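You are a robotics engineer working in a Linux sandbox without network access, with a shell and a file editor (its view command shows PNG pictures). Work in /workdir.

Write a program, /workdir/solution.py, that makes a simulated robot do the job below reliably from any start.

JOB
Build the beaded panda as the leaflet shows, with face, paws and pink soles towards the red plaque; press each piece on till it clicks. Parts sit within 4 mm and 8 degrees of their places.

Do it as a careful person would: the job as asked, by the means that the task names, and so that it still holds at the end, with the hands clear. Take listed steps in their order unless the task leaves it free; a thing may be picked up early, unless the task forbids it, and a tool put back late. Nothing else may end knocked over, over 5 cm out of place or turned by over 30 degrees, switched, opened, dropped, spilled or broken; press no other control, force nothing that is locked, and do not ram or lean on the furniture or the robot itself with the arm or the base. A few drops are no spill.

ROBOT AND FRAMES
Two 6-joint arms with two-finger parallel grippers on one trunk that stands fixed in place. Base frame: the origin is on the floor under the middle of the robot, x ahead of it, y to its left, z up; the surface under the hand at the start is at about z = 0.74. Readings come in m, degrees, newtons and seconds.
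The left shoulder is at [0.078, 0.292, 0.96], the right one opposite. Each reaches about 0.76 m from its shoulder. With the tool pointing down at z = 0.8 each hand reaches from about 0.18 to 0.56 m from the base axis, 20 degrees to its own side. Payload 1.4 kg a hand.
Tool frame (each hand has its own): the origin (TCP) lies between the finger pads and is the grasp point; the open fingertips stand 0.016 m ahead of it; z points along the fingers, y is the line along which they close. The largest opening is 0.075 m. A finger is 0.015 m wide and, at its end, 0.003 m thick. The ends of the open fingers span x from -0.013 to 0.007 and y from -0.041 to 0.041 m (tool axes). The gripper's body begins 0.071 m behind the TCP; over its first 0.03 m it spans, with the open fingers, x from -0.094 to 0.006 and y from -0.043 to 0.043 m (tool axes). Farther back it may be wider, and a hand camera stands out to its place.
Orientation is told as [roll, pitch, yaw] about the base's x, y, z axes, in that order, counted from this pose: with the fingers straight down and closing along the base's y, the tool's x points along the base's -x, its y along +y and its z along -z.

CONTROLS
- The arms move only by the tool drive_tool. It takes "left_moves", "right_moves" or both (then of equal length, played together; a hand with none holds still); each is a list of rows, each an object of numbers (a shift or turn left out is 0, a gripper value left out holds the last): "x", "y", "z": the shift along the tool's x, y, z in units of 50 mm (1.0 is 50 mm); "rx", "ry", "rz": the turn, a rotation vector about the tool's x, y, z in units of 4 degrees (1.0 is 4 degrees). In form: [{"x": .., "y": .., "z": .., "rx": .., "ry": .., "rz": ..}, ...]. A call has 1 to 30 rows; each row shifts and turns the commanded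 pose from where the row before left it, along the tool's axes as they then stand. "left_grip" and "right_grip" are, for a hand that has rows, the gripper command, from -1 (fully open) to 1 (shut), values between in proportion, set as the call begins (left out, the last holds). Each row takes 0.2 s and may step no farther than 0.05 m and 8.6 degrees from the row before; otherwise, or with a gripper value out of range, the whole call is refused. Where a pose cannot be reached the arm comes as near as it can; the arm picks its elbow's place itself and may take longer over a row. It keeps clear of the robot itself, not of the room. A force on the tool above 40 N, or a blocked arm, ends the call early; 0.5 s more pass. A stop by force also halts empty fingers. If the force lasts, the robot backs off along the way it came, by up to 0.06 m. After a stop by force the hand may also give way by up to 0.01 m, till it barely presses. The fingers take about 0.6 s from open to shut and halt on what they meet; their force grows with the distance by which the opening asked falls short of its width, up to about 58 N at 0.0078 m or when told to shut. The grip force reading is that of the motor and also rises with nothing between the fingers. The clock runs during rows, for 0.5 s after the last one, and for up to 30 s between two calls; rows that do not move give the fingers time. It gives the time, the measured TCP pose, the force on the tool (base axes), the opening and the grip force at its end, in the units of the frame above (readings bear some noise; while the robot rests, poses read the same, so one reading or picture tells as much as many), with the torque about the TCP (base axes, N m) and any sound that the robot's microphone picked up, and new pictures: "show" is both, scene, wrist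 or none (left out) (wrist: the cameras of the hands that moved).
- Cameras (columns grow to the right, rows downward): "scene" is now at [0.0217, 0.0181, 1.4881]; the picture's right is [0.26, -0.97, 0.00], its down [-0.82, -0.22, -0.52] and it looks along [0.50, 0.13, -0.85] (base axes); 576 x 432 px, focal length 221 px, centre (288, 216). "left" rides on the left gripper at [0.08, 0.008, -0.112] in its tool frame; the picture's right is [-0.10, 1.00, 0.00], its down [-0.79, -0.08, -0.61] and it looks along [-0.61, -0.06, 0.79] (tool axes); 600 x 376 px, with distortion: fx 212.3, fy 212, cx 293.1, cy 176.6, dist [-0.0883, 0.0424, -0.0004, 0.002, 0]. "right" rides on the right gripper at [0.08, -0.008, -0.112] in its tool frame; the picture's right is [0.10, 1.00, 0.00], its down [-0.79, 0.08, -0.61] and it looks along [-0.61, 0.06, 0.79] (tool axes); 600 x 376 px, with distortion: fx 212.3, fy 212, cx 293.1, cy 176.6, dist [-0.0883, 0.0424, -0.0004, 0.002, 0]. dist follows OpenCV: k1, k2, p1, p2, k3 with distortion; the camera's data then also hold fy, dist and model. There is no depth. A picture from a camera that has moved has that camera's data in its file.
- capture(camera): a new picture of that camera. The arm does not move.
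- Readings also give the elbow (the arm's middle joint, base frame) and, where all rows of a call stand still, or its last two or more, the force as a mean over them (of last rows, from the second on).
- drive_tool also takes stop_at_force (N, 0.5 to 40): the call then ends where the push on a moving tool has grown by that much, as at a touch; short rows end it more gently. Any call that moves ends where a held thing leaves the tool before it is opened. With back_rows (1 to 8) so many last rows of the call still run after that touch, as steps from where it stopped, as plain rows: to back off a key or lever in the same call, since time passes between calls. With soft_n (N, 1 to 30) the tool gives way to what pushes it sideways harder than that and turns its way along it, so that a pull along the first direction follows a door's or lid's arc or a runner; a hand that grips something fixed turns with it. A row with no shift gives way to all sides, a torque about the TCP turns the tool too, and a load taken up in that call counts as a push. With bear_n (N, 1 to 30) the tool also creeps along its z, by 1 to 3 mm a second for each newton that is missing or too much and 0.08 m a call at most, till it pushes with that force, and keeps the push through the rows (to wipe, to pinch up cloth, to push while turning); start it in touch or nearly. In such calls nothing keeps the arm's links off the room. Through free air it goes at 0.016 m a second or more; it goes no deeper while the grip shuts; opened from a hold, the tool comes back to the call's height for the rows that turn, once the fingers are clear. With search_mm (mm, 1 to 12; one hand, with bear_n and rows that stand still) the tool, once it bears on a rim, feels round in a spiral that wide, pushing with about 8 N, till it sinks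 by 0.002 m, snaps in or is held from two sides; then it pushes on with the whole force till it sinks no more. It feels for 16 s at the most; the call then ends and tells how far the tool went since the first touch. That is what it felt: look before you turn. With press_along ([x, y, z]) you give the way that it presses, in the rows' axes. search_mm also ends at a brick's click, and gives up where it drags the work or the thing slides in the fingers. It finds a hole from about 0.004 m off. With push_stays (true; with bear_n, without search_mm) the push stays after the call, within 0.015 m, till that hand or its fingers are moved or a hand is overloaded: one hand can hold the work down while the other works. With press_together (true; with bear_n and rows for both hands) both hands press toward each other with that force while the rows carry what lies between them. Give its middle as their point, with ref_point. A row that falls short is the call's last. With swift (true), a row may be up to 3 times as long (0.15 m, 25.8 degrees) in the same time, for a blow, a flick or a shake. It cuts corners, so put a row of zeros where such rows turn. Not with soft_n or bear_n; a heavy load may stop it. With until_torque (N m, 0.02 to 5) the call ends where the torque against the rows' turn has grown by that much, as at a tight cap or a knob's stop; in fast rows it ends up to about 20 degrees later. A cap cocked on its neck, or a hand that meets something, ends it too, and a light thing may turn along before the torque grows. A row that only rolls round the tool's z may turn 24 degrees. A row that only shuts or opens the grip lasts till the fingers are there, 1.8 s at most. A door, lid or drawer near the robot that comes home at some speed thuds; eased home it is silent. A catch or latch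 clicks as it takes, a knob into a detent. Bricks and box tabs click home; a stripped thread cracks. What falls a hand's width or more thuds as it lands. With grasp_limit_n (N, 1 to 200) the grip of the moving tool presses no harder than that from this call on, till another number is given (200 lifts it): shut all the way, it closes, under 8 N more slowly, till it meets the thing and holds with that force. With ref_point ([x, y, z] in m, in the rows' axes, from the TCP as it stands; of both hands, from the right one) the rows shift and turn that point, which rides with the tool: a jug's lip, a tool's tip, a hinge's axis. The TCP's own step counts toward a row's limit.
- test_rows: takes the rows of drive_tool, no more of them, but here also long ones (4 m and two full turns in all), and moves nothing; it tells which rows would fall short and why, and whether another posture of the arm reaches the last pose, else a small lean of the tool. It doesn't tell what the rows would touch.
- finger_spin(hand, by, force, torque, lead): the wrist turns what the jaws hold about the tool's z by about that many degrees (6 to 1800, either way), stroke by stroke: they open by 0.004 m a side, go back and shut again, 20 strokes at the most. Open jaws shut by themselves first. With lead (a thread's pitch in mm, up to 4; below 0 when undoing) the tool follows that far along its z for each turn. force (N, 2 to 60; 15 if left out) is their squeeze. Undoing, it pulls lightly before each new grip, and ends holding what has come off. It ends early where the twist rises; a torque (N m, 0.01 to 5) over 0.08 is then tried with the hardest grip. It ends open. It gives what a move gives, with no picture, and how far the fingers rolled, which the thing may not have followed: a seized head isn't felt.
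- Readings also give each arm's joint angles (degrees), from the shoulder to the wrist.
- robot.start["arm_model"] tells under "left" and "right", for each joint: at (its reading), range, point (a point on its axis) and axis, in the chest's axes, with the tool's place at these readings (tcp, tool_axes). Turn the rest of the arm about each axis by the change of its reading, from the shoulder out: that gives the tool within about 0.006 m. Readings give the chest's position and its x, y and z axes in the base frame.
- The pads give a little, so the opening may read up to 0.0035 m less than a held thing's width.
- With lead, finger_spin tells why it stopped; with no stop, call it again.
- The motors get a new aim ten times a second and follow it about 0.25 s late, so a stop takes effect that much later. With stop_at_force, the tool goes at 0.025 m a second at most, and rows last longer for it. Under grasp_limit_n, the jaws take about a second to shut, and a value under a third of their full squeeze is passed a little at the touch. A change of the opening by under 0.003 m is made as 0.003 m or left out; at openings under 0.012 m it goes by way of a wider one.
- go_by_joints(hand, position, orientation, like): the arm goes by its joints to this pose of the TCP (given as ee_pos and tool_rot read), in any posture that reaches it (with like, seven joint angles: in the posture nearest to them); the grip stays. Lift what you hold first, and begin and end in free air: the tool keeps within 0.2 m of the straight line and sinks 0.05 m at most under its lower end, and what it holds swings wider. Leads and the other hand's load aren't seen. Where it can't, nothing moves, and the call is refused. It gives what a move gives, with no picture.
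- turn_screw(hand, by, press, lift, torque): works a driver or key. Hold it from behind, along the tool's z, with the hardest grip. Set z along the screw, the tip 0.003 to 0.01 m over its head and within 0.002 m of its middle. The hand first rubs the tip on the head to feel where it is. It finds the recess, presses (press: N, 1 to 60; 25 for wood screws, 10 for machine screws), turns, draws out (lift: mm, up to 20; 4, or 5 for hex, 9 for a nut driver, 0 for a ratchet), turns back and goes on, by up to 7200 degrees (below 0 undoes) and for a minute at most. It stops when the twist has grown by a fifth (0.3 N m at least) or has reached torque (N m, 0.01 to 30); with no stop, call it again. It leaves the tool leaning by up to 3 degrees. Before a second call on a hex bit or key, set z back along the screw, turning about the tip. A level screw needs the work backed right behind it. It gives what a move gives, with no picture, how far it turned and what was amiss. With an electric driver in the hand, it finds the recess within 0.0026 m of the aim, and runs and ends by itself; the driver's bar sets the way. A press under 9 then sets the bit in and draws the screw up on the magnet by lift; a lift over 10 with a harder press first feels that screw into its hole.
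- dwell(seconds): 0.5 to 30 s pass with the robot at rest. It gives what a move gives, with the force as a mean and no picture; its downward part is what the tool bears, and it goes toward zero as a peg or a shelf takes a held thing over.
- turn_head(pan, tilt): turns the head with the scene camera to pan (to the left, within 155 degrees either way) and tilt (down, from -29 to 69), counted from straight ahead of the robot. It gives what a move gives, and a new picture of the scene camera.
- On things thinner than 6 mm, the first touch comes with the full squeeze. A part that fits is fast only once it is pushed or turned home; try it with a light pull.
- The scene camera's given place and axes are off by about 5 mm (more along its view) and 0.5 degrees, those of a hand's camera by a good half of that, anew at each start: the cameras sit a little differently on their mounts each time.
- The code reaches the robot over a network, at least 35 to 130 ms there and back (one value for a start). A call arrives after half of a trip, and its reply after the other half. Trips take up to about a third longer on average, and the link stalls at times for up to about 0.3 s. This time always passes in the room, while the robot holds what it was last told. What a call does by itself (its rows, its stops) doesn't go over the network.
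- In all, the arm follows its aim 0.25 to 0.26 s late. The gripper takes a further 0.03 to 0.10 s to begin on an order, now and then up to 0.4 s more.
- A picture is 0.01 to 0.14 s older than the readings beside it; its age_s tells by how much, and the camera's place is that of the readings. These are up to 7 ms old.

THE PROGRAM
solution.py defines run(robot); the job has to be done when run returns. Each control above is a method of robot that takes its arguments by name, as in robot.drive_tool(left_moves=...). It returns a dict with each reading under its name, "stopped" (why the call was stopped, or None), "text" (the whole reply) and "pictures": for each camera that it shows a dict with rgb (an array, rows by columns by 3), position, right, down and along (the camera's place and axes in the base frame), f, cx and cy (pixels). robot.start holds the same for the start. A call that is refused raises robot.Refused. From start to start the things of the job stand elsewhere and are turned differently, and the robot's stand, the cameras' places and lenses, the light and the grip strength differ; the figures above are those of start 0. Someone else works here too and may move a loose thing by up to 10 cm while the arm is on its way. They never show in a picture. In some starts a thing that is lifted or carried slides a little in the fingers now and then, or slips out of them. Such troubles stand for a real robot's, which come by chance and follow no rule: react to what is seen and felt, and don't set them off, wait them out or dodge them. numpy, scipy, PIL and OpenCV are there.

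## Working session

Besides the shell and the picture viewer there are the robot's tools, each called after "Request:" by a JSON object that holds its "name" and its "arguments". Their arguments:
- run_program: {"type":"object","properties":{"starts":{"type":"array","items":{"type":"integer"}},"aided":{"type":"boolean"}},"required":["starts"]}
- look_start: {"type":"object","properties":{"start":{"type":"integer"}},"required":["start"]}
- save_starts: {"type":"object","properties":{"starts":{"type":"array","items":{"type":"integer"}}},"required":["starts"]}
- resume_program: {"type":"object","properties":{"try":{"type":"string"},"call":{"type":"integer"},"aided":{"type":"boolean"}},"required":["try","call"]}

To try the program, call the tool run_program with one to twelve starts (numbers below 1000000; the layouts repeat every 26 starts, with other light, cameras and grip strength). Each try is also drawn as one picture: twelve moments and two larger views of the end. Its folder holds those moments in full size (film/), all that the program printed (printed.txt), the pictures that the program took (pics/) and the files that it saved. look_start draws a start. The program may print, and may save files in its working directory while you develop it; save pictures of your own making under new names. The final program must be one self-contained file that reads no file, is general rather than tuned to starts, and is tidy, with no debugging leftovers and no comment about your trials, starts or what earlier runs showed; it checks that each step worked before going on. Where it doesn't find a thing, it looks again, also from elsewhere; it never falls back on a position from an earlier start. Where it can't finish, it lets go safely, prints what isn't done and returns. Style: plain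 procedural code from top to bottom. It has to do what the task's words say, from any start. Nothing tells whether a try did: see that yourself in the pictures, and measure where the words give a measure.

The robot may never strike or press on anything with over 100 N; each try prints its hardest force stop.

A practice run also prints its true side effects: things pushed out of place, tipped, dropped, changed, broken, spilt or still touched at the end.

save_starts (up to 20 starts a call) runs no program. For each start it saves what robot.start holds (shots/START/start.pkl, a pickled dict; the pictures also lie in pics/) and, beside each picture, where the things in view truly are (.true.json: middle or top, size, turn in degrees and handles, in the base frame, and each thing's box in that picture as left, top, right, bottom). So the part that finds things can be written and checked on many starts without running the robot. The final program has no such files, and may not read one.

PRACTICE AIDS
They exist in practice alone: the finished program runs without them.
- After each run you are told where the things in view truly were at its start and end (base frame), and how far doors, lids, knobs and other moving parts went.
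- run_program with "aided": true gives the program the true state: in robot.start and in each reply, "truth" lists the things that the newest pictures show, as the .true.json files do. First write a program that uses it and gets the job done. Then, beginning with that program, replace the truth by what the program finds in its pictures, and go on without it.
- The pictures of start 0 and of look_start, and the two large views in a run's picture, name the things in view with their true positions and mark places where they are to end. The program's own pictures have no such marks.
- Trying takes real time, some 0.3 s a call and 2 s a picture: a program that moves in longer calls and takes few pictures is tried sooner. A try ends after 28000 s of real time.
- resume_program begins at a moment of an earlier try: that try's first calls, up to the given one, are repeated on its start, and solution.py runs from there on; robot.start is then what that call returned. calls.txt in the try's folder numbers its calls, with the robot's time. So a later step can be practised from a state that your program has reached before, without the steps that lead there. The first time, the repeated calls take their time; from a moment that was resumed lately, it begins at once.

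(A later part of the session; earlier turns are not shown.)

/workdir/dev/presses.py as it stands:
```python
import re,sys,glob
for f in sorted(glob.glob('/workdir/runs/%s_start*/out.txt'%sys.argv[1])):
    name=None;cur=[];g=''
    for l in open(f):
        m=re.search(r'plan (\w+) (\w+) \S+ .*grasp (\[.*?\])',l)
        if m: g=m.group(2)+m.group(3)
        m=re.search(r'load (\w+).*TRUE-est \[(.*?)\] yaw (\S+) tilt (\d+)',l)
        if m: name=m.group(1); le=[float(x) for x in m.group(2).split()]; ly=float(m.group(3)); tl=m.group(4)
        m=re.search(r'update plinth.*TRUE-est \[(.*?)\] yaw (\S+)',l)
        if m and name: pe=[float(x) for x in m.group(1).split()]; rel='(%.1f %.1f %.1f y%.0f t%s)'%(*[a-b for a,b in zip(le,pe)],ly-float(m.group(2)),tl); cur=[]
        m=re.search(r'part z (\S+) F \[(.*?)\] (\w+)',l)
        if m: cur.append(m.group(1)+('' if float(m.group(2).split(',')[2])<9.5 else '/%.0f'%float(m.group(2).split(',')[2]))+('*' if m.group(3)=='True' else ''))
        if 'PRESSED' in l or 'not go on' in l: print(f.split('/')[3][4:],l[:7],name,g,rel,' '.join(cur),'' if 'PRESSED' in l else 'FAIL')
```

Request:
{"name": "run_program", "arguments": {"starts": [0,17,19,8,2,3,4,5,12,13,14,15], "aided": true}}

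```text
start 0: the program ran to its end; ended at 508 s after 359 calls; force stops 0; side effects: none; picture: runs/022_start0/film.png
truly, at the start (base frame, m): panda plinth middle [0.444, 0.236, 0.757], turned 14.0 degrees; panda body middle [0.576, 0.165, 0.769], turned -11.0 degrees; panda shoulder yoke middle [0.575, -0.123, 0.753], turned 78.0 degrees; panda head middle [0.59, 0.33, 0.765], turned -121.0 degrees; panda ear middle [0.574, -0.017, 0.749], turned -149.0 degrees; panda foot middle [0.399, 0.076, 0.751], turned -150.0 degrees; panda ear middle [0.509, -0.204, 0.749], turned 151.0 degrees; panda foot middle [0.3, 0.157, 0.751], turned -66.0 degrees; panda tail middle [0.444, 0.385, 0.749], turned -59.0 degrees; bamboo stalk middle [0.393, -0.114, 0.808], turned -60.0 degrees; bamboo sprig middle [0.502, 0.038, 0.753], turned -152.0 degrees; stalk holder middle [0.393, -0.114, 0.755], turned -60.0 degrees
truly, at the end (base frame, m): panda plinth middle [0.444, 0.236, 0.757], turned 14.0 degrees; panda body middle [0.576, 0.165, 0.769], turned -11.0 degrees; panda shoulder yoke middle [0.612, -0.111, 0.753], turned 83.0 degrees; panda head middle [0.59, 0.33, 0.765], turned -121.0 degrees; panda foot middle [0.399, 0.076, 0.751], turned -150.0 degrees; panda ear middle [0.509, -0.204, 0.749], turned 151.0 degrees; panda foot middle [0.3, 0.157, 0.751], turned -66.0 degrees; panda tail middle [0.444, 0.385, 0.749], turned -59.0 degrees; bamboo stalk middle [0.393, -0.114, 0.808], turned -60.0 degrees; bamboo sprig middle [0.502, 0.038, 0.753], turned -152.0 degrees

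start 17: the program ran to its end; ended at 965 s after 721 calls; force stops 0; side effects: none; picture: runs/022_start17/film.png
truly, at the start (base frame, m): panda plinth middle [0.509, 0.16, 0.757], turned 3.0 degrees; panda body middle [0.281, 0.019, 0.769], turned 158.0 degrees; panda shoulder yoke middle [0.457, -0.009, 0.753], turned -23.0 degrees; panda head middle [0.586, 0.285, 0.765], turned 171.0 degrees; panda ear middle [0.569, 0.059, 0.749], turned -155.0 degrees; panda foot middle [0.287, 0.285, 0.751], turned -178.0 degrees; panda ear middle [0.421, -0.145, 0.749], turned 173.0 degrees; panda foot middle [0.371, -0.008, 0.751], turned -124.0 degrees; panda tail middle [0.374, 0.139, 0.749], turned 45.0 degrees; bamboo stalk middle [0.367, -0.078, 0.808], turned -115.0 degrees; bamboo sprig middle [0.587, -0.035, 0.753], turned 72.0 degrees; stalk holder middle [0.367, -0.078, 0.755], turned -115.0 degrees; sample sign middle [0.665, 0.348, 0.757], turned -84.0 degrees
truly, at the end (base frame, m): panda plinth middle [0.509, 0.16, 0.757], turned 3.0 degrees; panda body middle [0.281, 0.019, 0.769], turned 158.0 degrees; panda shoulder yoke middle [0.421, 0.002, 0.753], turned 2.0 degrees; panda head middle [0.586, 0.285, 0.765], turned 171.0 degrees; panda ear middle [0.569, 0.059, 0.749], turned -155.0 degrees; panda foot middle [0.287, 0.285, 0.751], turned -178.0 degrees; panda ear middle [0.421, -0.145, 0.749], turned 173.0 degrees; panda foot middle [0.371, -0.008, 0.751], turned -124.0 degrees; panda tail middle [0.374, 0.139, 0.749], turned 45.0 degrees; bamboo stalk middle [0.367, -0.078, 0.808], turned -115.0 degrees; bamboo sprig middle [0.587, -0.035, 0.753], turned 72.0 degrees

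start 19: the program ran to its end; ended at 505 s after 382 calls; force stops 0; side effects: none; picture: runs/022_start19/film.png
truly, at the start (base frame, m): panda plinth middle [0.404, 0.217, 0.757], turned -87.0 degrees; panda body middle [0.547, 0.267, 0.769], turned -173.0 degrees; panda shoulder yoke middle [0.308, 0.042, 0.753], turned -77.0 degrees; panda head middle [0.509, 0.04, 0.765], turned -91.0 degrees; panda ear middle [0.285, 0.137, 0.749], turned -115.0 degrees; panda foot middle [0.474, 0.36, 0.751], turned -109.0 degrees; panda ear middle [0.437, 0.002, 0.749], turned 41.0 degrees; panda foot middle [0.367, 0.108, 0.751], turned 108.0 degrees; panda tail middle [0.518, 0.137, 0.749], turned -89.0 degrees; bamboo stalk middle [0.43, -0.092, 0.808], turned -69.0 degrees; bamboo sprig middle [0.217, 0.067, 0.753], turned -166.0 degrees; sample sign middle [0.615, 0.448, 0.757], turned -84.0 degrees; stalk holder middle [0.43, -0.092, 0.755], turned -69.0 degrees; leaflet middle [0.722, 0.058, 0.873], turned -89.0 degrees
truly, at the end (base frame, m): panda plinth middle [0.404, 0.217, 0.757], turned -87.0 degrees; panda body middle [0.547, 0.267, 0.769], turned -173.0 degrees; panda shoulder yoke middle [0.271, 0.077, 0.753], turned -91.0 degrees; panda head middle [0.509, 0.04, 0.765], turned -91.0 degrees; panda ear middle [0.285, 0.14, 0.749], turned -115.0 degrees; panda foot middle [0.474, 0.36, 0.751], turned -109.0 degrees; panda ear middle [0.437, 0.002, 0.749], turned 41.0 degrees; panda foot middle [0.367, 0.108, 0.751], turned 108.0 degrees; bamboo stalk middle [0.43, -0.092, 0.808], turned -69.0 degrees; bamboo sprig middle [0.217, 0.067, 0.753], turned -166.0 degrees

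start 8: the program ran to its end; ended at 42 s after 27 calls; force stops 0; side effects: none; picture: runs/022_start8/film.png
truly, at the start (base frame, m): panda plinth middle [0.489, 0.223, 0.757], turned -102.0 degrees; panda body middle [0.346, 0.36, 0.769], turned -32.0 degrees; panda shoulder yoke middle [0.466, 0.05, 0.753], turned 155.0 degrees; panda head middle [0.363, 0.266, 0.765], turned 118.0 degrees; panda ear middle [0.498, -0.059, 0.749], turned -24.0 degrees; panda foot middle [0.316, 0.194, 0.751], turned 82.0 degrees; panda ear middle [0.589, 0.335, 0.749], turned 25.0 degrees; panda foot middle [0.531, 0.385, 0.751], turned -30.0 degrees; panda tail middle [0.38, 0.198, 0.749], turned 112.0 degrees; bamboo stalk middle [0.436, -0.043, 0.808], turned -90.0 degrees; bamboo sprig middle [0.58, 0.046, 0.753], turned -111.0 degrees; stalk holder middle [0.436, -0.043, 0.755], turned -90.0 degrees
truly, at the end (base frame, m): panda plinth middle [0.489, 0.223, 0.757], turned -102.0 degrees; panda shoulder yoke middle [0.466, 0.05, 0.753], turned 155.0 degrees; panda head middle [0.363, 0.266, 0.765], turned 118.0 degrees; panda foot middle [0.316, 0.194, 0.751], turned 82.0 degrees; panda ear middle [0.589, 0.335, 0.749], turned 25.0 degrees; panda tail middle [0.38, 0.198, 0.749], turned 112.0 degrees; bamboo stalk middle [0.436, -0.043, 0.808], turned -90.0 degrees; bamboo sprig middle [0.58, 0.046, 0.753], turned -111.0 degrees; leaflet middle [0.818, 0.115, 0.873], turned -82.0 degrees; sample sign middle [0.715, 0.498, 0.757], turned -84.0 degrees; stalk holder middle [0.436, -0.043, 0.755], turned -90.0 degrees; sample figure middle [0.821, 0.505, 0.822], turned -82.0 degrees

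start 2: the program ran to its end; ended at 1123 s after 714 calls; force stops 0; side effects: none; picture: runs/022_start2/film.png
truly, at the start (base frame, m): panda plinth middle [0.558, 0.17, 0.757], turned -133.0 degrees; panda body middle [0.497, 0.377, 0.769], turned -39.0 degrees; panda shoulder yoke middle [0.258, 0.087, 0.753], turned -131.0 degrees; panda head middle [0.392, 0.264, 0.765], turned -47.0 degrees; panda foot middle [0.316, 0.241, 0.751], turned 118.0 degrees; panda ear middle [0.565, -0.028, 0.749], turned 149.0 degrees; panda foot middle [0.483, 0.043, 0.751], turned 5.0 degrees; panda tail middle [0.331, 0.087, 0.749], turned -22.0 degrees; bamboo stalk middle [0.497, -0.093, 0.808], turned -112.0 degrees; bamboo sprig middle [0.406, -0.038, 0.753], turned 36.0 degrees; stalk holder middle [0.497, -0.093, 0.755], turned -112.0 degrees
truly, at the end (base frame, m): panda plinth middle [0.558, 0.17, 0.757], turned -133.0 degrees; panda body middle [0.373, -0.078, 0.772], turned -29.0 degrees; panda shoulder yoke middle [0.258, 0.087, 0.753], turned -131.0 degrees; panda head middle [0.391, 0.008, 0.765], turned 134.0 degrees; panda ear middle [0.533, 0.03, 0.749], turned 18.0 degrees; panda foot middle [0.333, 0.155, 0.751], turned 0.0 degrees; panda ear middle [0.413, 0.108, 0.749], turned 149.0 degrees; panda foot middle [0.435, -0.186, 0.751], turned 2.0 degrees; bamboo stalk middle [0.515, 0.142, 0.824], turned 2.0 degrees; bamboo sprig middle [0.51, 0.137, 0.891], turned -133.0 degrees

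start 3: the program ran to its end; ended at 1230 s after 750 calls; force stops 0; side effects: none; picture: runs/022_start3/film.png
truly, at the start (base frame, m): panda plinth middle [0.406, 0.11, 0.757], turned -76.0 degrees; panda body middle [0.497, 0.302, 0.769], turned -43.0 degrees; panda shoulder yoke middle [0.488, -0.019, 0.753], turned 179.0 degrees; panda head middle [0.238, 0.224, 0.765], turned 4.0 degrees; panda ear middle [0.567, 0.1, 0.749], turned 109.0 degrees; panda foot middle [0.297, -0.017, 0.751], turned -22.0 degrees; panda ear middle [0.226, -0.139, 0.749], turned -58.0 degrees; panda foot middle [0.35, -0.068, 0.751], turned 146.0 degrees; panda tail middle [0.311, 0.271, 0.749], turned 78.0 degrees; bamboo stalk middle [0.45, -0.125, 0.808], turned -56.0 degrees; bamboo sprig middle [0.352, -0.154, 0.753], turned -73.0 degrees; stalk holder middle [0.45, -0.125, 0.755], turned -56.0 degrees
truly, at the end (base frame, m): panda plinth middle [0.406, 0.109, 0.757], turned -76.0 degrees; panda body middle [0.395, -0.028, 0.769], turned -177.0 degrees; panda shoulder yoke middle [0.488, -0.019, 0.753], turned 179.0 degrees; panda head middle [0.341, -0.163, 0.765], turned -1.0 degrees; panda ear middle [0.567, 0.1, 0.749], turned 109.0 degrees; panda foot middle [0.285, -0.024, 0.751], turned -1.0 degrees; panda ear middle [0.407, 0.27, 0.749], turned -107.0 degrees; panda foot middle [0.269, 0.071, 0.751], turned 165.0 degrees; panda tail middle [0.32, 0.247, 0.749], turned 93.0 degrees; bamboo stalk middle [0.406, 0.058, 0.824], turned -167.0 degrees; bamboo sprig middle [0.399, 0.06, 0.891], turned 165.0 degrees

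start 4: the program ran to its end; ended at 1303 s after 788 calls; force stops 0; side effects: none; picture: runs/022_start4/film.png
truly, at the start (base frame, m): panda plinth middle [0.468, 0.047, 0.757], turned 16.0 degrees; panda body middle [0.277, 0.127, 0.769], turned 34.0 degrees; panda shoulder yoke middle [0.478, -0.229, 0.753], turned -92.0 degrees; panda head middle [0.547, 0.354, 0.765], turned 30.0 degrees; panda ear middle [0.573, 0.176, 0.749], turned -96.0 degrees; panda foot middle [0.518, 0.175, 0.751], turned -59.0 degrees; panda ear middle [0.226, -0.076, 0.749], turned 134.0 degrees; panda foot middle [0.204, 0.186, 0.751], turned 72.0 degrees; panda tail middle [0.435, 0.24, 0.749], turned -105.0 degrees; bamboo stalk middle [0.493, -0.106, 0.808], turned -107.0 degrees; bamboo sprig middle [0.382, -0.162, 0.753], turned -61.0 degrees; stalk holder middle [0.493, -0.106, 0.755], turned -107.0 degrees; leaflet middle [0.704, -0.019, 0.873], turned -92.0 degrees; sample sign middle [0.615, 0.398, 0.757], turned -84.0 degrees
truly, at the end (base frame, m): panda plinth middle [0.467, 0.045, 0.757], turned 16.0 degrees; panda body middle [0.302, 0.058, 0.769], turned -161.0 degrees; panda shoulder yoke middle [0.478, -0.229, 0.753], turned -92.0 degrees; panda head middle [0.337, -0.047, 0.762], turned 63.0 degrees; panda foot middle [0.474, 0.196, 0.751], turned 165.0 degrees; panda ear middle [0.387, -0.148, 0.749], turned -14.0 degrees; panda foot middle [0.293, 0.164, 0.751], turned 90.0 degrees; bamboo stalk middle [0.518, 0.047, 0.824], turned -163.0 degrees; bamboo sprig middle [0.516, 0.04, 0.891], turned -105.0 degrees
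the fingers did not close on the foot

start 5: the program ran to its end; ended at 1194 s after 730 calls; force stops 0; side effects: none; picture: runs/022_start5/film.png
truly, at the start (base frame, m): panda plinth middle [0.477, 0.048, 0.757], turned -90.0 degrees; panda body middle [0.35, 0.118, 0.769], turned -116.0 degrees; panda shoulder yoke middle [0.59, -0.188, 0.753], turned 55.0 degrees; panda head middle [0.511, 0.215, 0.765], turned 179.0 degrees; panda ear middle [0.557, -0.285, 0.749], turned 86.0 degrees; panda foot middle [0.271, -0.027, 0.751], turned -96.0 degrees; panda ear middle [0.368, -0.021, 0.749], turned -65.0 degrees; panda foot middle [0.579, -0.086, 0.751], turned 35.0 degrees; panda tail middle [0.498, -0.253, 0.749], turned -143.0 degrees; bamboo stalk middle [0.45, -0.11, 0.808], turned -79.0 degrees; bamboo sprig middle [0.618, 0.006, 0.753], turned -135.0 degrees; stalk holder middle [0.45, -0.11, 0.755], turned -79.0 degrees; sample sign middle [0.665, 0.298, 0.757], turned -84.0 degrees
truly, at the end (base frame, m): panda plinth middle [0.477, 0.048, 0.757], turned -90.0 degrees; panda body middle [0.335, 0.068, 0.769], turned -116.0 degrees; panda shoulder yoke middle [0.595, -0.185, 0.753], turned 56.0 degrees; panda head middle [0.538, -0.201, 0.758], turned 130.0 degrees; panda ear middle [0.557, -0.285, 0.749], turned 86.0 degrees; panda foot middle [0.271, -0.027, 0.751], turned -96.0 degrees; panda ear middle [0.337, -0.098, 0.749], turned 176.0 degrees; panda foot middle [0.578, -0.083, 0.751], turned 35.0 degrees; panda tail middle [0.364, -0.187, 0.749], turned -134.0 degrees; bamboo stalk middle [0.464, -0.002, 0.824], turned 180.0 degrees; bamboo sprig middle [0.458, 0.001, 0.891], turned 152.0 degrees
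the fingers did not close on the foot
the fingers did not close on the foot
the fingers did not close on the foot

start 12: the program ran to its end; ended at 1325 s after 794 calls; force stops 0; side effects: none; picture: runs/022_start12/film.png
truly, at the start (base frame, m): panda plinth middle [0.535, 0.13, 0.757], turned -90.0 degrees; panda body middle [0.427, 0.258, 0.769], turned 74.0 degrees; panda shoulder yoke middle [0.546, -0.03, 0.753], turned 65.0 degrees; panda head middle [0.635, 0.269, 0.765], turned -146.0 degrees; panda ear middle [0.339, 0.091, 0.749], turned -38.0 degrees; panda foot middle [0.409, 0.077, 0.751], turned -109.0 degrees; panda ear middle [0.642, -0.039, 0.749], turned -139.0 degrees; panda foot middle [0.35, 0.141, 0.751], turned -31.0 degrees; panda tail middle [0.42, 0.159, 0.749], turned -172.0 degrees; bamboo stalk middle [0.408, -0.054, 0.808], turned -68.0 degrees; bamboo sprig middle [0.526, -0.149, 0.753], turned 165.0 degrees; stalk holder middle [0.408, -0.054, 0.755], turned -68.0 degrees
truly, at the end (base frame, m): panda plinth middle [0.624, 0.097, 0.757], turned -89.0 degrees; panda body middle [0.427, 0.258, 0.769], turned 74.0 degrees; panda shoulder yoke middle [0.413, -0.162, 0.753], turned 29.0 degrees; panda head middle [0.589, -0.154, 0.761], turned -112.0 degrees; panda ear middle [0.341, 0.026, 0.749], turned -38.0 degrees; panda foot middle [0.417, 0.044, 0.751], turned 179.0 degrees; panda ear middle [0.642, -0.039, 0.749], turned -139.0 degrees; panda foot middle [0.33, 0.109, 0.751], turned 135.0 degrees; bamboo stalk middle [0.408, -0.054, 0.808], turned -68.0 degrees; bamboo sprig middle [0.564, -0.192, 0.747], turned -14.0 degrees
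the plinth is not where it seemed to be

start 13: the program ran to its end; ended at 1051 s after 645 calls; force stops 0; side effects: none; picture: runs/022_start13/film.png
truly, at the start (base frame, m): panda plinth middle [0.59, 0.099, 0.757], turned -175.0 degrees; panda body middle [0.405, 0.197, 0.769], turned -140.0 degrees; panda shoulder yoke middle [0.305, 0.13, 0.753], turned -167.0 degrees; panda head middle [0.446, 0.1, 0.765], turned -85.0 degrees; panda ear middle [0.579, -0.197, 0.749], turned -111.0 degrees; panda foot middle [0.524, -0.063, 0.751], turned -74.0 degrees; panda ear middle [0.45, -0.192, 0.749], turned 42.0 degrees; panda foot middle [0.42, -0.14, 0.751], turned -41.0 degrees; panda tail middle [0.556, 0.266, 0.749], turned -91.0 degrees; bamboo stalk middle [0.613, -0.128, 0.808], turned -81.0 degrees; bamboo sprig middle [0.366, -0.04, 0.753], turned -160.0 degrees
truly, at the end (base frame, m): panda plinth middle [0.59, 0.099, 0.757], turned -175.0 degrees; panda body middle [0.418, 0.146, 0.769], turned -140.0 degrees; panda shoulder yoke middle [0.347, 0.055, 0.753], turned 0.0 degrees; panda head middle [0.45, 0.041, 0.765], turned -1.0 degrees; panda ear middle [0.579, -0.197, 0.749], turned -111.0 degrees; panda foot middle [0.48, -0.037, 0.751], turned 0.0 degrees; panda ear middle [0.45, -0.192, 0.749], turned 42.0 degrees; panda foot middle [0.373, -0.138, 0.751], turned -1.0 degrees; bamboo stalk middle [0.508, -0.12, 0.802], turned -135.0 degrees; bamboo sprig middle [0.403, -0.049, 0.753], turned 0.0 degrees

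start 14: the program ran to its end; ended at 1128 s after 673 calls; force stops 0; side effects: none; picture: runs/022_start14/film.png
truly, at the start (base frame, m): panda plinth middle [0.452, 0.019, 0.757], turned -135.0 degrees; panda body middle [0.536, 0.284, 0.769], turned 81.0 degrees; panda shoulder yoke middle [0.359, -0.261, 0.753], turned -1.0 degrees; panda head middle [0.424, 0.272, 0.765], turned -53.0 degrees; panda ear middle [0.626, 0.149, 0.749], turned -80.0 degrees; panda foot middle [0.249, -0.034, 0.751], turned 17.0 degrees; panda ear middle [0.595, -0.013, 0.749], turned 63.0 degrees; panda foot middle [0.329, -0.11, 0.751], turned -140.0 degrees; panda tail middle [0.521, -0.121, 0.749], turned -135.0 degrees; bamboo stalk middle [0.408, -0.171, 0.808], turned -71.0 degrees; bamboo sprig middle [0.299, 0.032, 0.753], turned -80.0 degrees; stalk holder middle [0.408, -0.171, 0.755], turned -71.0 degrees
truly, at the end (base frame, m): panda plinth middle [0.452, 0.019, 0.757], turned -135.0 degrees; panda body middle [0.418, 0.18, 0.769], turned 80.0 degrees; panda shoulder yoke middle [0.359, -0.261, 0.753], turned -1.0 degrees; panda head middle [0.651, 0.091, 0.757], turned 36.0 degrees; panda ear middle [0.525, 0.162, 0.749], turned -77.0 degrees; panda foot middle [0.249, -0.034, 0.751], turned 17.0 degrees; panda ear middle [0.595, -0.013, 0.749], turned 63.0 degrees; panda foot middle [0.329, -0.11, 0.751], turned -140.0 degrees; panda tail middle [0.509, -0.128, 0.749], turned -135.0 degrees; bamboo stalk middle [0.336, 0.076, 0.746], turned -160.0 degrees; bamboo sprig middle [0.386, 0.071, 0.747], turned -89.0 degrees; stalk holder middle [0.408, -0.17, 0.755], turned -71.0 degrees
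the fingers met something on the way to the stalk

start 15: the program ran to its end; ended at 1053 s after 677 calls; force stops 0; side effects: none; picture: runs/022_start15/film.png
truly, at the start (base frame, m): panda plinth middle [0.53, 0.176, 0.757], turned -58.0 degrees; panda body middle [0.664, 0.29, 0.769], turned -83.0 degrees; panda shoulder yoke middle [0.471, -0.081, 0.753], turned 103.0 degrees; panda head middle [0.375, 0.324, 0.765], turned 113.0 degrees; panda ear middle [0.407, 0.073, 0.749], turned 165.0 degrees; panda foot middle [0.365, 0.219, 0.751], turned -88.0 degrees; panda ear middle [0.415, 0.019, 0.749], turned -50.0 degrees; panda foot middle [0.614, 0.391, 0.751], turned -48.0 degrees; panda tail middle [0.582, 0.05, 0.749], turned 99.0 degrees; bamboo stalk middle [0.56, -0.092, 0.808], turned -103.0 degrees; bamboo sprig middle [0.407, -0.171, 0.753], turned 132.0 degrees; stalk holder middle [0.56, -0.092, 0.755], turned -103.0 degrees
truly, at the end (base frame, m): panda plinth middle [0.53, 0.176, 0.757], turned -58.0 degrees; panda body middle [0.364, -0.058, 0.769], turned 144.0 degrees; panda shoulder yoke middle [0.517, -0.09, 0.753], turned -92.0 degrees; panda head middle [0.375, 0.324, 0.765], turned 113.0 degrees; panda ear middle [0.394, 0.117, 0.749], turned 166.0 degrees; panda foot middle [0.358, 0.206, 0.751], turned 166.0 degrees; panda ear middle [0.415, 0.019, 0.749], turned -50.0 degrees; panda foot middle [0.515, -0.195, 0.751], turned 14.0 degrees; panda tail middle [0.424, 0.109, 0.749], turned -8.0 degrees; bamboo stalk middle [0.402, 0.005, 0.746], turned -117.0 degrees; bamboo sprig middle [0.407, -0.171, 0.753], turned 132.0 degrees
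the tail is not where it seemed to be
stopped in row 6 (right hand): the held thing left the tool; the commanded pose is now the measured one
stopped in row 5 (right hand): the held thing left the tool; the commanded pose is now the measured one
the fingers did not close on the yoke
```

```bash
cd /workdir; for s in 0 17 19; do grep -E "^ *[0-9.]+ Y " runs/022_start$s/out.txt | grep -v skip | cut -c9-230 | paste - - | sed 's/Y    pressed://; s/closing //; s/  */ /g' ; done; grep -h DROP runs/022_start*/out.txt | sed -E 's/\[.*\], //' | awk '{k=$3" "$4; a[k]=a[k]" "$5$7} END{for(k in a) print k,a[k]}' | tr -d "'()" | sort; python dev/presses.py 022
```

```text
 hd 270 tilt 20 dy 0 dz 0 off [ 0.4 -0.9 -0.7] F [-0.6, -0.3, -0.2] w 48.0 moved [ 0.9 -0.8 0. ] yaw 2 tilt 1 tool moved [-0. 0. -0.1] lifted: tilt 1 z -0.9 same True w 48.0	 pressed: same True w 48.0 tilt 0
 hd 270 tilt 20 dy 3 dz 0 off [ 0.4 0.1 -0.5] F [0.0, 0.7, 1.3] w 48.0 moved [ 1.2 -0.8 0. ] yaw -0 tilt 0 tool moved [-0.5 -1. 0. ] lifted: tilt 0 z -1.2 same True w 48.0	 pressed: same True w 48.0 tilt 0
 hd 270 tilt 20 dy 0 dz -3 off [ 0.4 -0. 1.8] F [-0.6, 0.4, 3.9] w 48.0 moved [ 1.2 -0.8 -1. ] yaw -0 tilt 2 tool moved [ 0.2 -0.3 0. ] lifted: tilt 3 z -1.4 same True w 48.0	 pressed: same True w 48.0 tilt 2
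 hd 270 tilt 30 dy 0 dz -3 off [ 1.1 -0. 1.2] F [-0.1, 1.0, 2.5] w 48.0 moved [ 1.3 -0.8 0. ] yaw -1 tilt 0 tool moved [ 0.1 -0.4 0. ] lifted: tilt 1 z -0.7 same True w 48.0	 trouble stopped in row 7 (right hand): the arm was blocked (hand on something outside); the commanded pose is now the measured one
 hd 270 tilt 40 dy 0 dz -3 off [-0.1 -0.3 0.7] F [-0.8, -0.4, 2.4] w 48.0 moved [ 0.2 -1. 0. ] yaw -0 tilt 0 tool moved [ 1.1 0.2 -0.1] lifted: tilt 3 z -1.4 same True w 48.0	 trouble stopped in row 10 (right hand): the arm was blocked (hand on something outside); the commanded pose is now the measured one
 hd 270 tilt 20 dy 3 dz -3 off [-0.1 0.1 1.3] F [0.3, 0.4, 2.7] w 48.0 moved [ 1.2 -0.8 0. ] yaw -0 tilt 0 tool moved [ 0.8 -0.2 -0.1] lifted: tilt 3 z -1.3 same True w 48.0	 trouble stopped in row 6 (right hand): the arm was blocked (hand on something outside); the commanded pose is now the measured one
 hd 270 tilt 30 dy 3 dz -3 off [0.1 0.5 1.5] F [-0.5, 0.7, 3.4] w 48.0 moved [ 1.6 -3.8 0. ] yaw -0 tilt 1 tool moved [ 4.1 0.3 -0.1] lifted: tilt 2 z -2.3 same True w 48.0	 trouble stopped in row 9 (right hand): the arm was blocked (hand on something outside); the commanded pose is now the measured one
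 hd 270 tilt 40 dy 3 dz -3 off [1.9 0.7 1. ] F [-1.4, -0.9, 2.5] w 48.0 moved [-0.8 -2.1 0. ] yaw 1 tilt 0 tool moved [ 1. -0.7 -0.1] lifted: tilt 3 z -2.4 same True w 48.0	 trouble stopped in row 10 (right hand): the arm was blocked (hand on something outside); the commanded pose is now the measured one
 hd 270 tilt 10 dy 0 dz 0 off [-0.5 0. 1.6] F [-1.5, 1.5, 2.9] w 50.6 moved [ 0.3 -0. 0. ] yaw -2 tilt 1 tool moved [ 0.3 -0.4 0. ] lifted: tilt 1 z -1.6 same True w 50.2	 pressed: same True w 49.6 tilt 1
 hd 270 tilt 20 dy 0 dz 0 off [-0. 0.5 1.4] F [-1.8, 0.1, 2.8] w 48.0 moved [ 0.4 -0.9 0. ] yaw -0 tilt 0 tool moved [ 1.1 -0.4 -0. ] lifted: tilt 1 z 0.2 same True w 48.0	 pressed: same True w 48.0 tilt 0
 hd 270 tilt 30 dy 0 dz 0 off [-0.4 0.6 1.4] F [-0.2, 0.3, 3.7] w 48.0 moved [-2. -0.8 0. ] yaw 1 tilt 0 tool moved [-1.3 -0.4 -0.2] lifted: tilt 1 z 0.2 same True w 48.0	 pressed: same True w 48.0 tilt 0
 hd 270 tilt 40 dy 0 dz 0 off [-0.5 0. 0.7] F [-1.0, 0.2, 1.8] w 48.0 moved [-1.7 -1.6 0. ] yaw 1 tilt 0 tool moved [ 0. -0. -0.2] lifted: tilt 1 z -0.7 same True w 48.0	 pressed: same True w 48.0 tilt 0
 hd 270 tilt 10 dy 3 dz 0 off [ 0. -0.4 1.7] F [-0.4, 0.6, 2.9] w 48.0 moved [-3.1 -1. -1. ] yaw 2 tilt 2 tool moved [-1.3 0.6 -0.4] lifted: tilt 3 z -1.3 same True w 48.0	 pressed: same True w 48.0 tilt 2
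 hd 270 tilt 20 dy 3 dz 0 off [-1.2 0.3 1.4] F [0.1, 1.6, 4.1] w 48.0 moved [-1.9 -0.6 0. ] yaw 0 tilt 0 tool moved [-0.3 0.3 -0.1] lifted: tilt 1 z -1.3 same True w 48.0	 pressed: same True w 48.0 tilt 0
 hd 270 tilt 30 dy 3 dz 0 off [ 0.5 -0.4 1.3] F [1.5, 0.4, 2.4] w 48.0 moved [-1.9 -0.5 0. ] yaw -0 tilt 0 tool moved [-1.8 0.9 -0.3] lifted: tilt 0 z -0.7 same True w 48.0	 pressed: same True w 48.0 tilt 1
 hd 270 tilt 40 dy 3 dz 0 off [-2. -0.2 0.5] F [-0.6, 1.8, 3.1] w 48.0 moved [ 2.3 -1.5 0. ] yaw 1 tilt 1 tool moved [ 3.9 -1.8 0.5] lifted: tilt 1 z -0.3 same True w 48.0	 pressed: same True w 48.0 tilt 0
 hd 270 tilt 10 dy 0 dz -3 off [-0.1 -0.2 4.2] F [-0.1, 0.1, 8.2] w 48.0 moved [-1.3 -3.4 -1. ] yaw -0 tilt 1 tool moved [-0.7 0.8 0.2] lifted: tilt 1 z -1.9 same True w 48.0	 pressed: same True w 48.0 tilt 1
 hd 270 tilt 20 dy 0 dz -3 off [ 0.7 -0.7 3.7] F [-0.5, 0.1, 7.2] w 48.0 moved [-3.9 -2.7 0. ] yaw 2 tilt 1 tool moved [-3.7 0.9 -0.4] lifted: tilt 2 z -1.8 same True w 48.0	 pressed: same True w 48.0 tilt 1
 hd 270 tilt 30 dy 0 dz -3 off [-0.8 -0.7 3.3] F [-1.3, 2.5, 7.3] w 48.0 moved [-2. -1.2 0. ] yaw 1 tilt 0 tool moved [-0.8 0.7 -0.2] lifted: tilt 0 z -0.8 same True w 48.0	 pressed: same True w 48.0 tilt 0
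 hd 270 tilt 40 dy 0 dz -3 off [ 0.2 -1.3 2.5] F [-0.5, 2.1, 5.4] w 48.0 moved [-0.1 -1. 0. ] yaw 1 tilt 0 tool moved [-0.1 0.1 -0.1] lifted: tilt 1 z -1.7 same True w 48.0	 pressed: same True w 48.0 tilt 1
 hd 270 tilt 10 dy 3 dz -3 off [-0.4 -0.2 3.9] F [-0.5, -0.4, 8.4] w 48.0 moved [-2.7 -2.2 0. ] yaw -1 tilt 0 tool moved [-1.3 -0. -0.2] lifted: tilt 1 z -1.5 same True w 48.0	 pressed: same True w 48.0 tilt 0
 hd 270 tilt 20 dy 3 dz -3 off [-0.6 -0.6 3.6] F [-1.4, 2.2, 8.1] w 48.0 moved [ 1.1 -0.9 0. ] yaw -0 tilt 0 tool moved [ 1.3 -1. 0.2] lifted: tilt 0 z -0.4 same True w 48.0	 pressed: same True w 48.0 tilt 0
 hd 270 tilt 30 dy 3 dz -3 off [-0.6 0.1 2.9] F [-0.7, 2.9, 9.3] w 48.0 moved [-2. -1. 0.] yaw 0 tilt 1 tool moved [-0.5 -1.4 -0.1] lifted: tilt 0 z -1.6 same True w 48.0	 pressed: same True w 48.0 tilt 1
 hd 270 tilt 40 dy 3 dz -3 off [-1.2 -0.5 2.7] F [-4.4, 3.8, 8.3] w 48.0 moved [ 5. -3. 0.] yaw 0 tilt 1 tool moved [ 5.5 -3. 0.3] lifted: tilt 1 z -1.4 same True w 48.0	 pressed: same True w 48.0 tilt 1
 hd 90 tilt 0 dy 0 dz 0 off [-0.2 -0.4 -0. ] F [0.4, 0.5, 0.0] w 47.9 moved [-1.2 -0.7 0. ] yaw 0 tilt 0 tool moved [ 0.1 -0.7 -0.6] lifted: tilt 0 z 0.3 same True w 47.9	 pressed: same True w 47.9 tilt 0
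 hd 90 tilt 10 dy 0 dz 0 off [ 0.4 -0.3 -0.1] F [0.6, 0.4, 0.0] w 47.9 moved [-0.8 -2.9 0. ] yaw 1 tilt 1 tool moved [0.3 0. 0.1] lifted: tilt 1 z 0.7 same True w 47.9	 pressed: same True w 47.9 tilt 0
 hd 90 tilt 0 dy 3 dz 0 off [-0. 0.4 0.6] F [-0.6, -0.7, 0.2] w 47.9 moved [0. 0. 0.] yaw 0 tilt 0 tool moved [ 1.3 -1.6 1.8] lifted: tilt 0 z -0.0 same True w 47.9	 pressed: same True w 47.9 tilt 0
 hd 90 tilt 10 dy 3 dz 0 off [ 0.2 -0.6 0.1] F [0.4, 0.1, -0.1] w 47.9 moved [-1. 0.2 0. ] yaw 0 tilt 0 tool moved [ 0.2 -0.2 1.1] lifted: tilt 0 z 0.5 same True w 47.9	 pressed: same True w 47.9 tilt 0
 hd 90 tilt 0 dy 0 dz -3 off [0.1 0. 0.1] F [-0.4, 0.3, 0.2] w 48.0 moved [-0. 0. 0.] yaw 0 tilt 0 tool moved [ 0.3 -0.5 -0.3] lifted: tilt 0 z 0.0 same True w 48.0	 pressed: same True w 48.0 tilt 0
 hd 90 tilt 10 dy 0 dz -3 off [-0.3 0.4 -0.8] F [0.2, -0.4, 0.1] w 47.9 moved [-2.9 -3.5 0. ] yaw 1 tilt 1 tool moved [-1. 0.6 0.9] lifted: tilt 0 z 0.3 same True w 47.9	 pressed: same True w 47.9 tilt 1
 hd 90 tilt 20 dy 0 dz -3 off [ 0.6 -0.6 -0.3] F [0.2, 0.7, 1.3] w 47.9 moved [-1.4 -4.9 0. ] yaw 2 tilt 1 tool moved [-0.6 0.7 0.2] lifted: tilt 1 z -0.5 same True w 47.9	 trouble a move fell short
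 hd 90 tilt 0 dy 3 dz -3 off [ 0.2 0. -0.6] F [-0.2, -0.1, 0.9] w 47.9 moved [-1.1 0.2 0. ] yaw 1 tilt 0 tool moved [-0. -0.1 -0. ] lifted: tilt 2 z 0.7 same True w 47.9	 pressed: same True w 47.9 tilt 1
 hd 90 tilt 10 dy 3 dz -3 off [-0.8 -0.1 -0.5] F [0.0, -1.1, -0.6] w 47.9 moved [-1.1 -0.9 0. ] yaw 0 tilt 0 tool moved [ 0.4 -0.6 -0.2] lifted: tilt 3 z 0.8 same True w 47.9	 trouble a move fell short
body 0.03  0,7 0,6 0,7 0,13 0,20 0,5 0,6
body 0.06  0,4 0,6 0,7 48,38 0,19 0,6 0,9
body 0.11  0,6 0,3 0,8 0,21 0,6 0,8
ear 0.03  0,5 0,58 0,7
ear 0.06  0,2 0,4 0,3 0,12 0,11 0,12
ear 0.11  0,5 0,4 0,4 0,16 0,10 0,9
foot 0.03  0,11 0,3 0,7 0,14 0,13 0,6
foot 0.06  0,2 0,2 0,3 0,6 0,9 0,6
foot 0.11  0,1 0,4 0,8 0,10 0,13
head 0.03  0,3 0,4 0,12 0,11 0,17 0,7 0,13
head 0.06  125,131 0,4 0,10 0,13 0,9 0,5 0,13
head 0.11  0,4 128,249 0,12 0,12 120,74 124,219
sprig 0.03  0,17 0,13 0,10
sprig 0.06  0,4 0,10 120,57
sprig 0.11  120,90 0,12
stalk 0.03  0,5 90,81
stalk 0.06  90,81
tail 0.03  0,4 0,8 0,13 0,14 0,7 0,7
tail 0.06  0,3 0,6 111,41 0,15 0,14 0,4 0,11
tail 0.11  79,47 0,8 0,15 0,13 0,3 0,9
yoke 0.03  0,8 0,4
yoke 0.06  0,11 0,9
yoke 0.11  0,4 0,11
start2  105.0  stalk left[-120.   30.] (-0.9 0.8 -2.2 y-0 t0) -0.8 -2.4/11 -5.3/15* 
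start2  197.3  sprig left[180.  20.] (0.1 5.2 -2.4 y1 t0) 0.6 -1.8 -3.1/17 -6.2/20* 
start3  161.1  stalk right[75. 20.] (2.9 1.0 0.8 y0 t0) 1.2 -0.2/11 -1.8/16* 
start3  260.0  sprig left[-30.  20.] (-9.9 1.8 -3.6 y1 t2) -0.2 -2.5/12 -4.8/17* 
start4  169.4  stalk right[15. 30.] (-2.3 0.2 -0.3 y1 t0) 1.0 -1.3/11 -4.3/16* 
start4  269.4  sprig left[-90.  30.] (0.0 0.3 -2.8 y-1 t1) -0.9 -2.4/11 -4.7/16* 
start5  163.3  stalk right[75. 20.] (1.3 -0.7 0.5 y0 t1) -0.1 -2.0/12 -3.5/16* 
start5  254.7  sprig left[-135.   40.] (-1.0 -1.8 -1.5 y1 t2) 0.5 -1.9/13 -4.9/16* 
```

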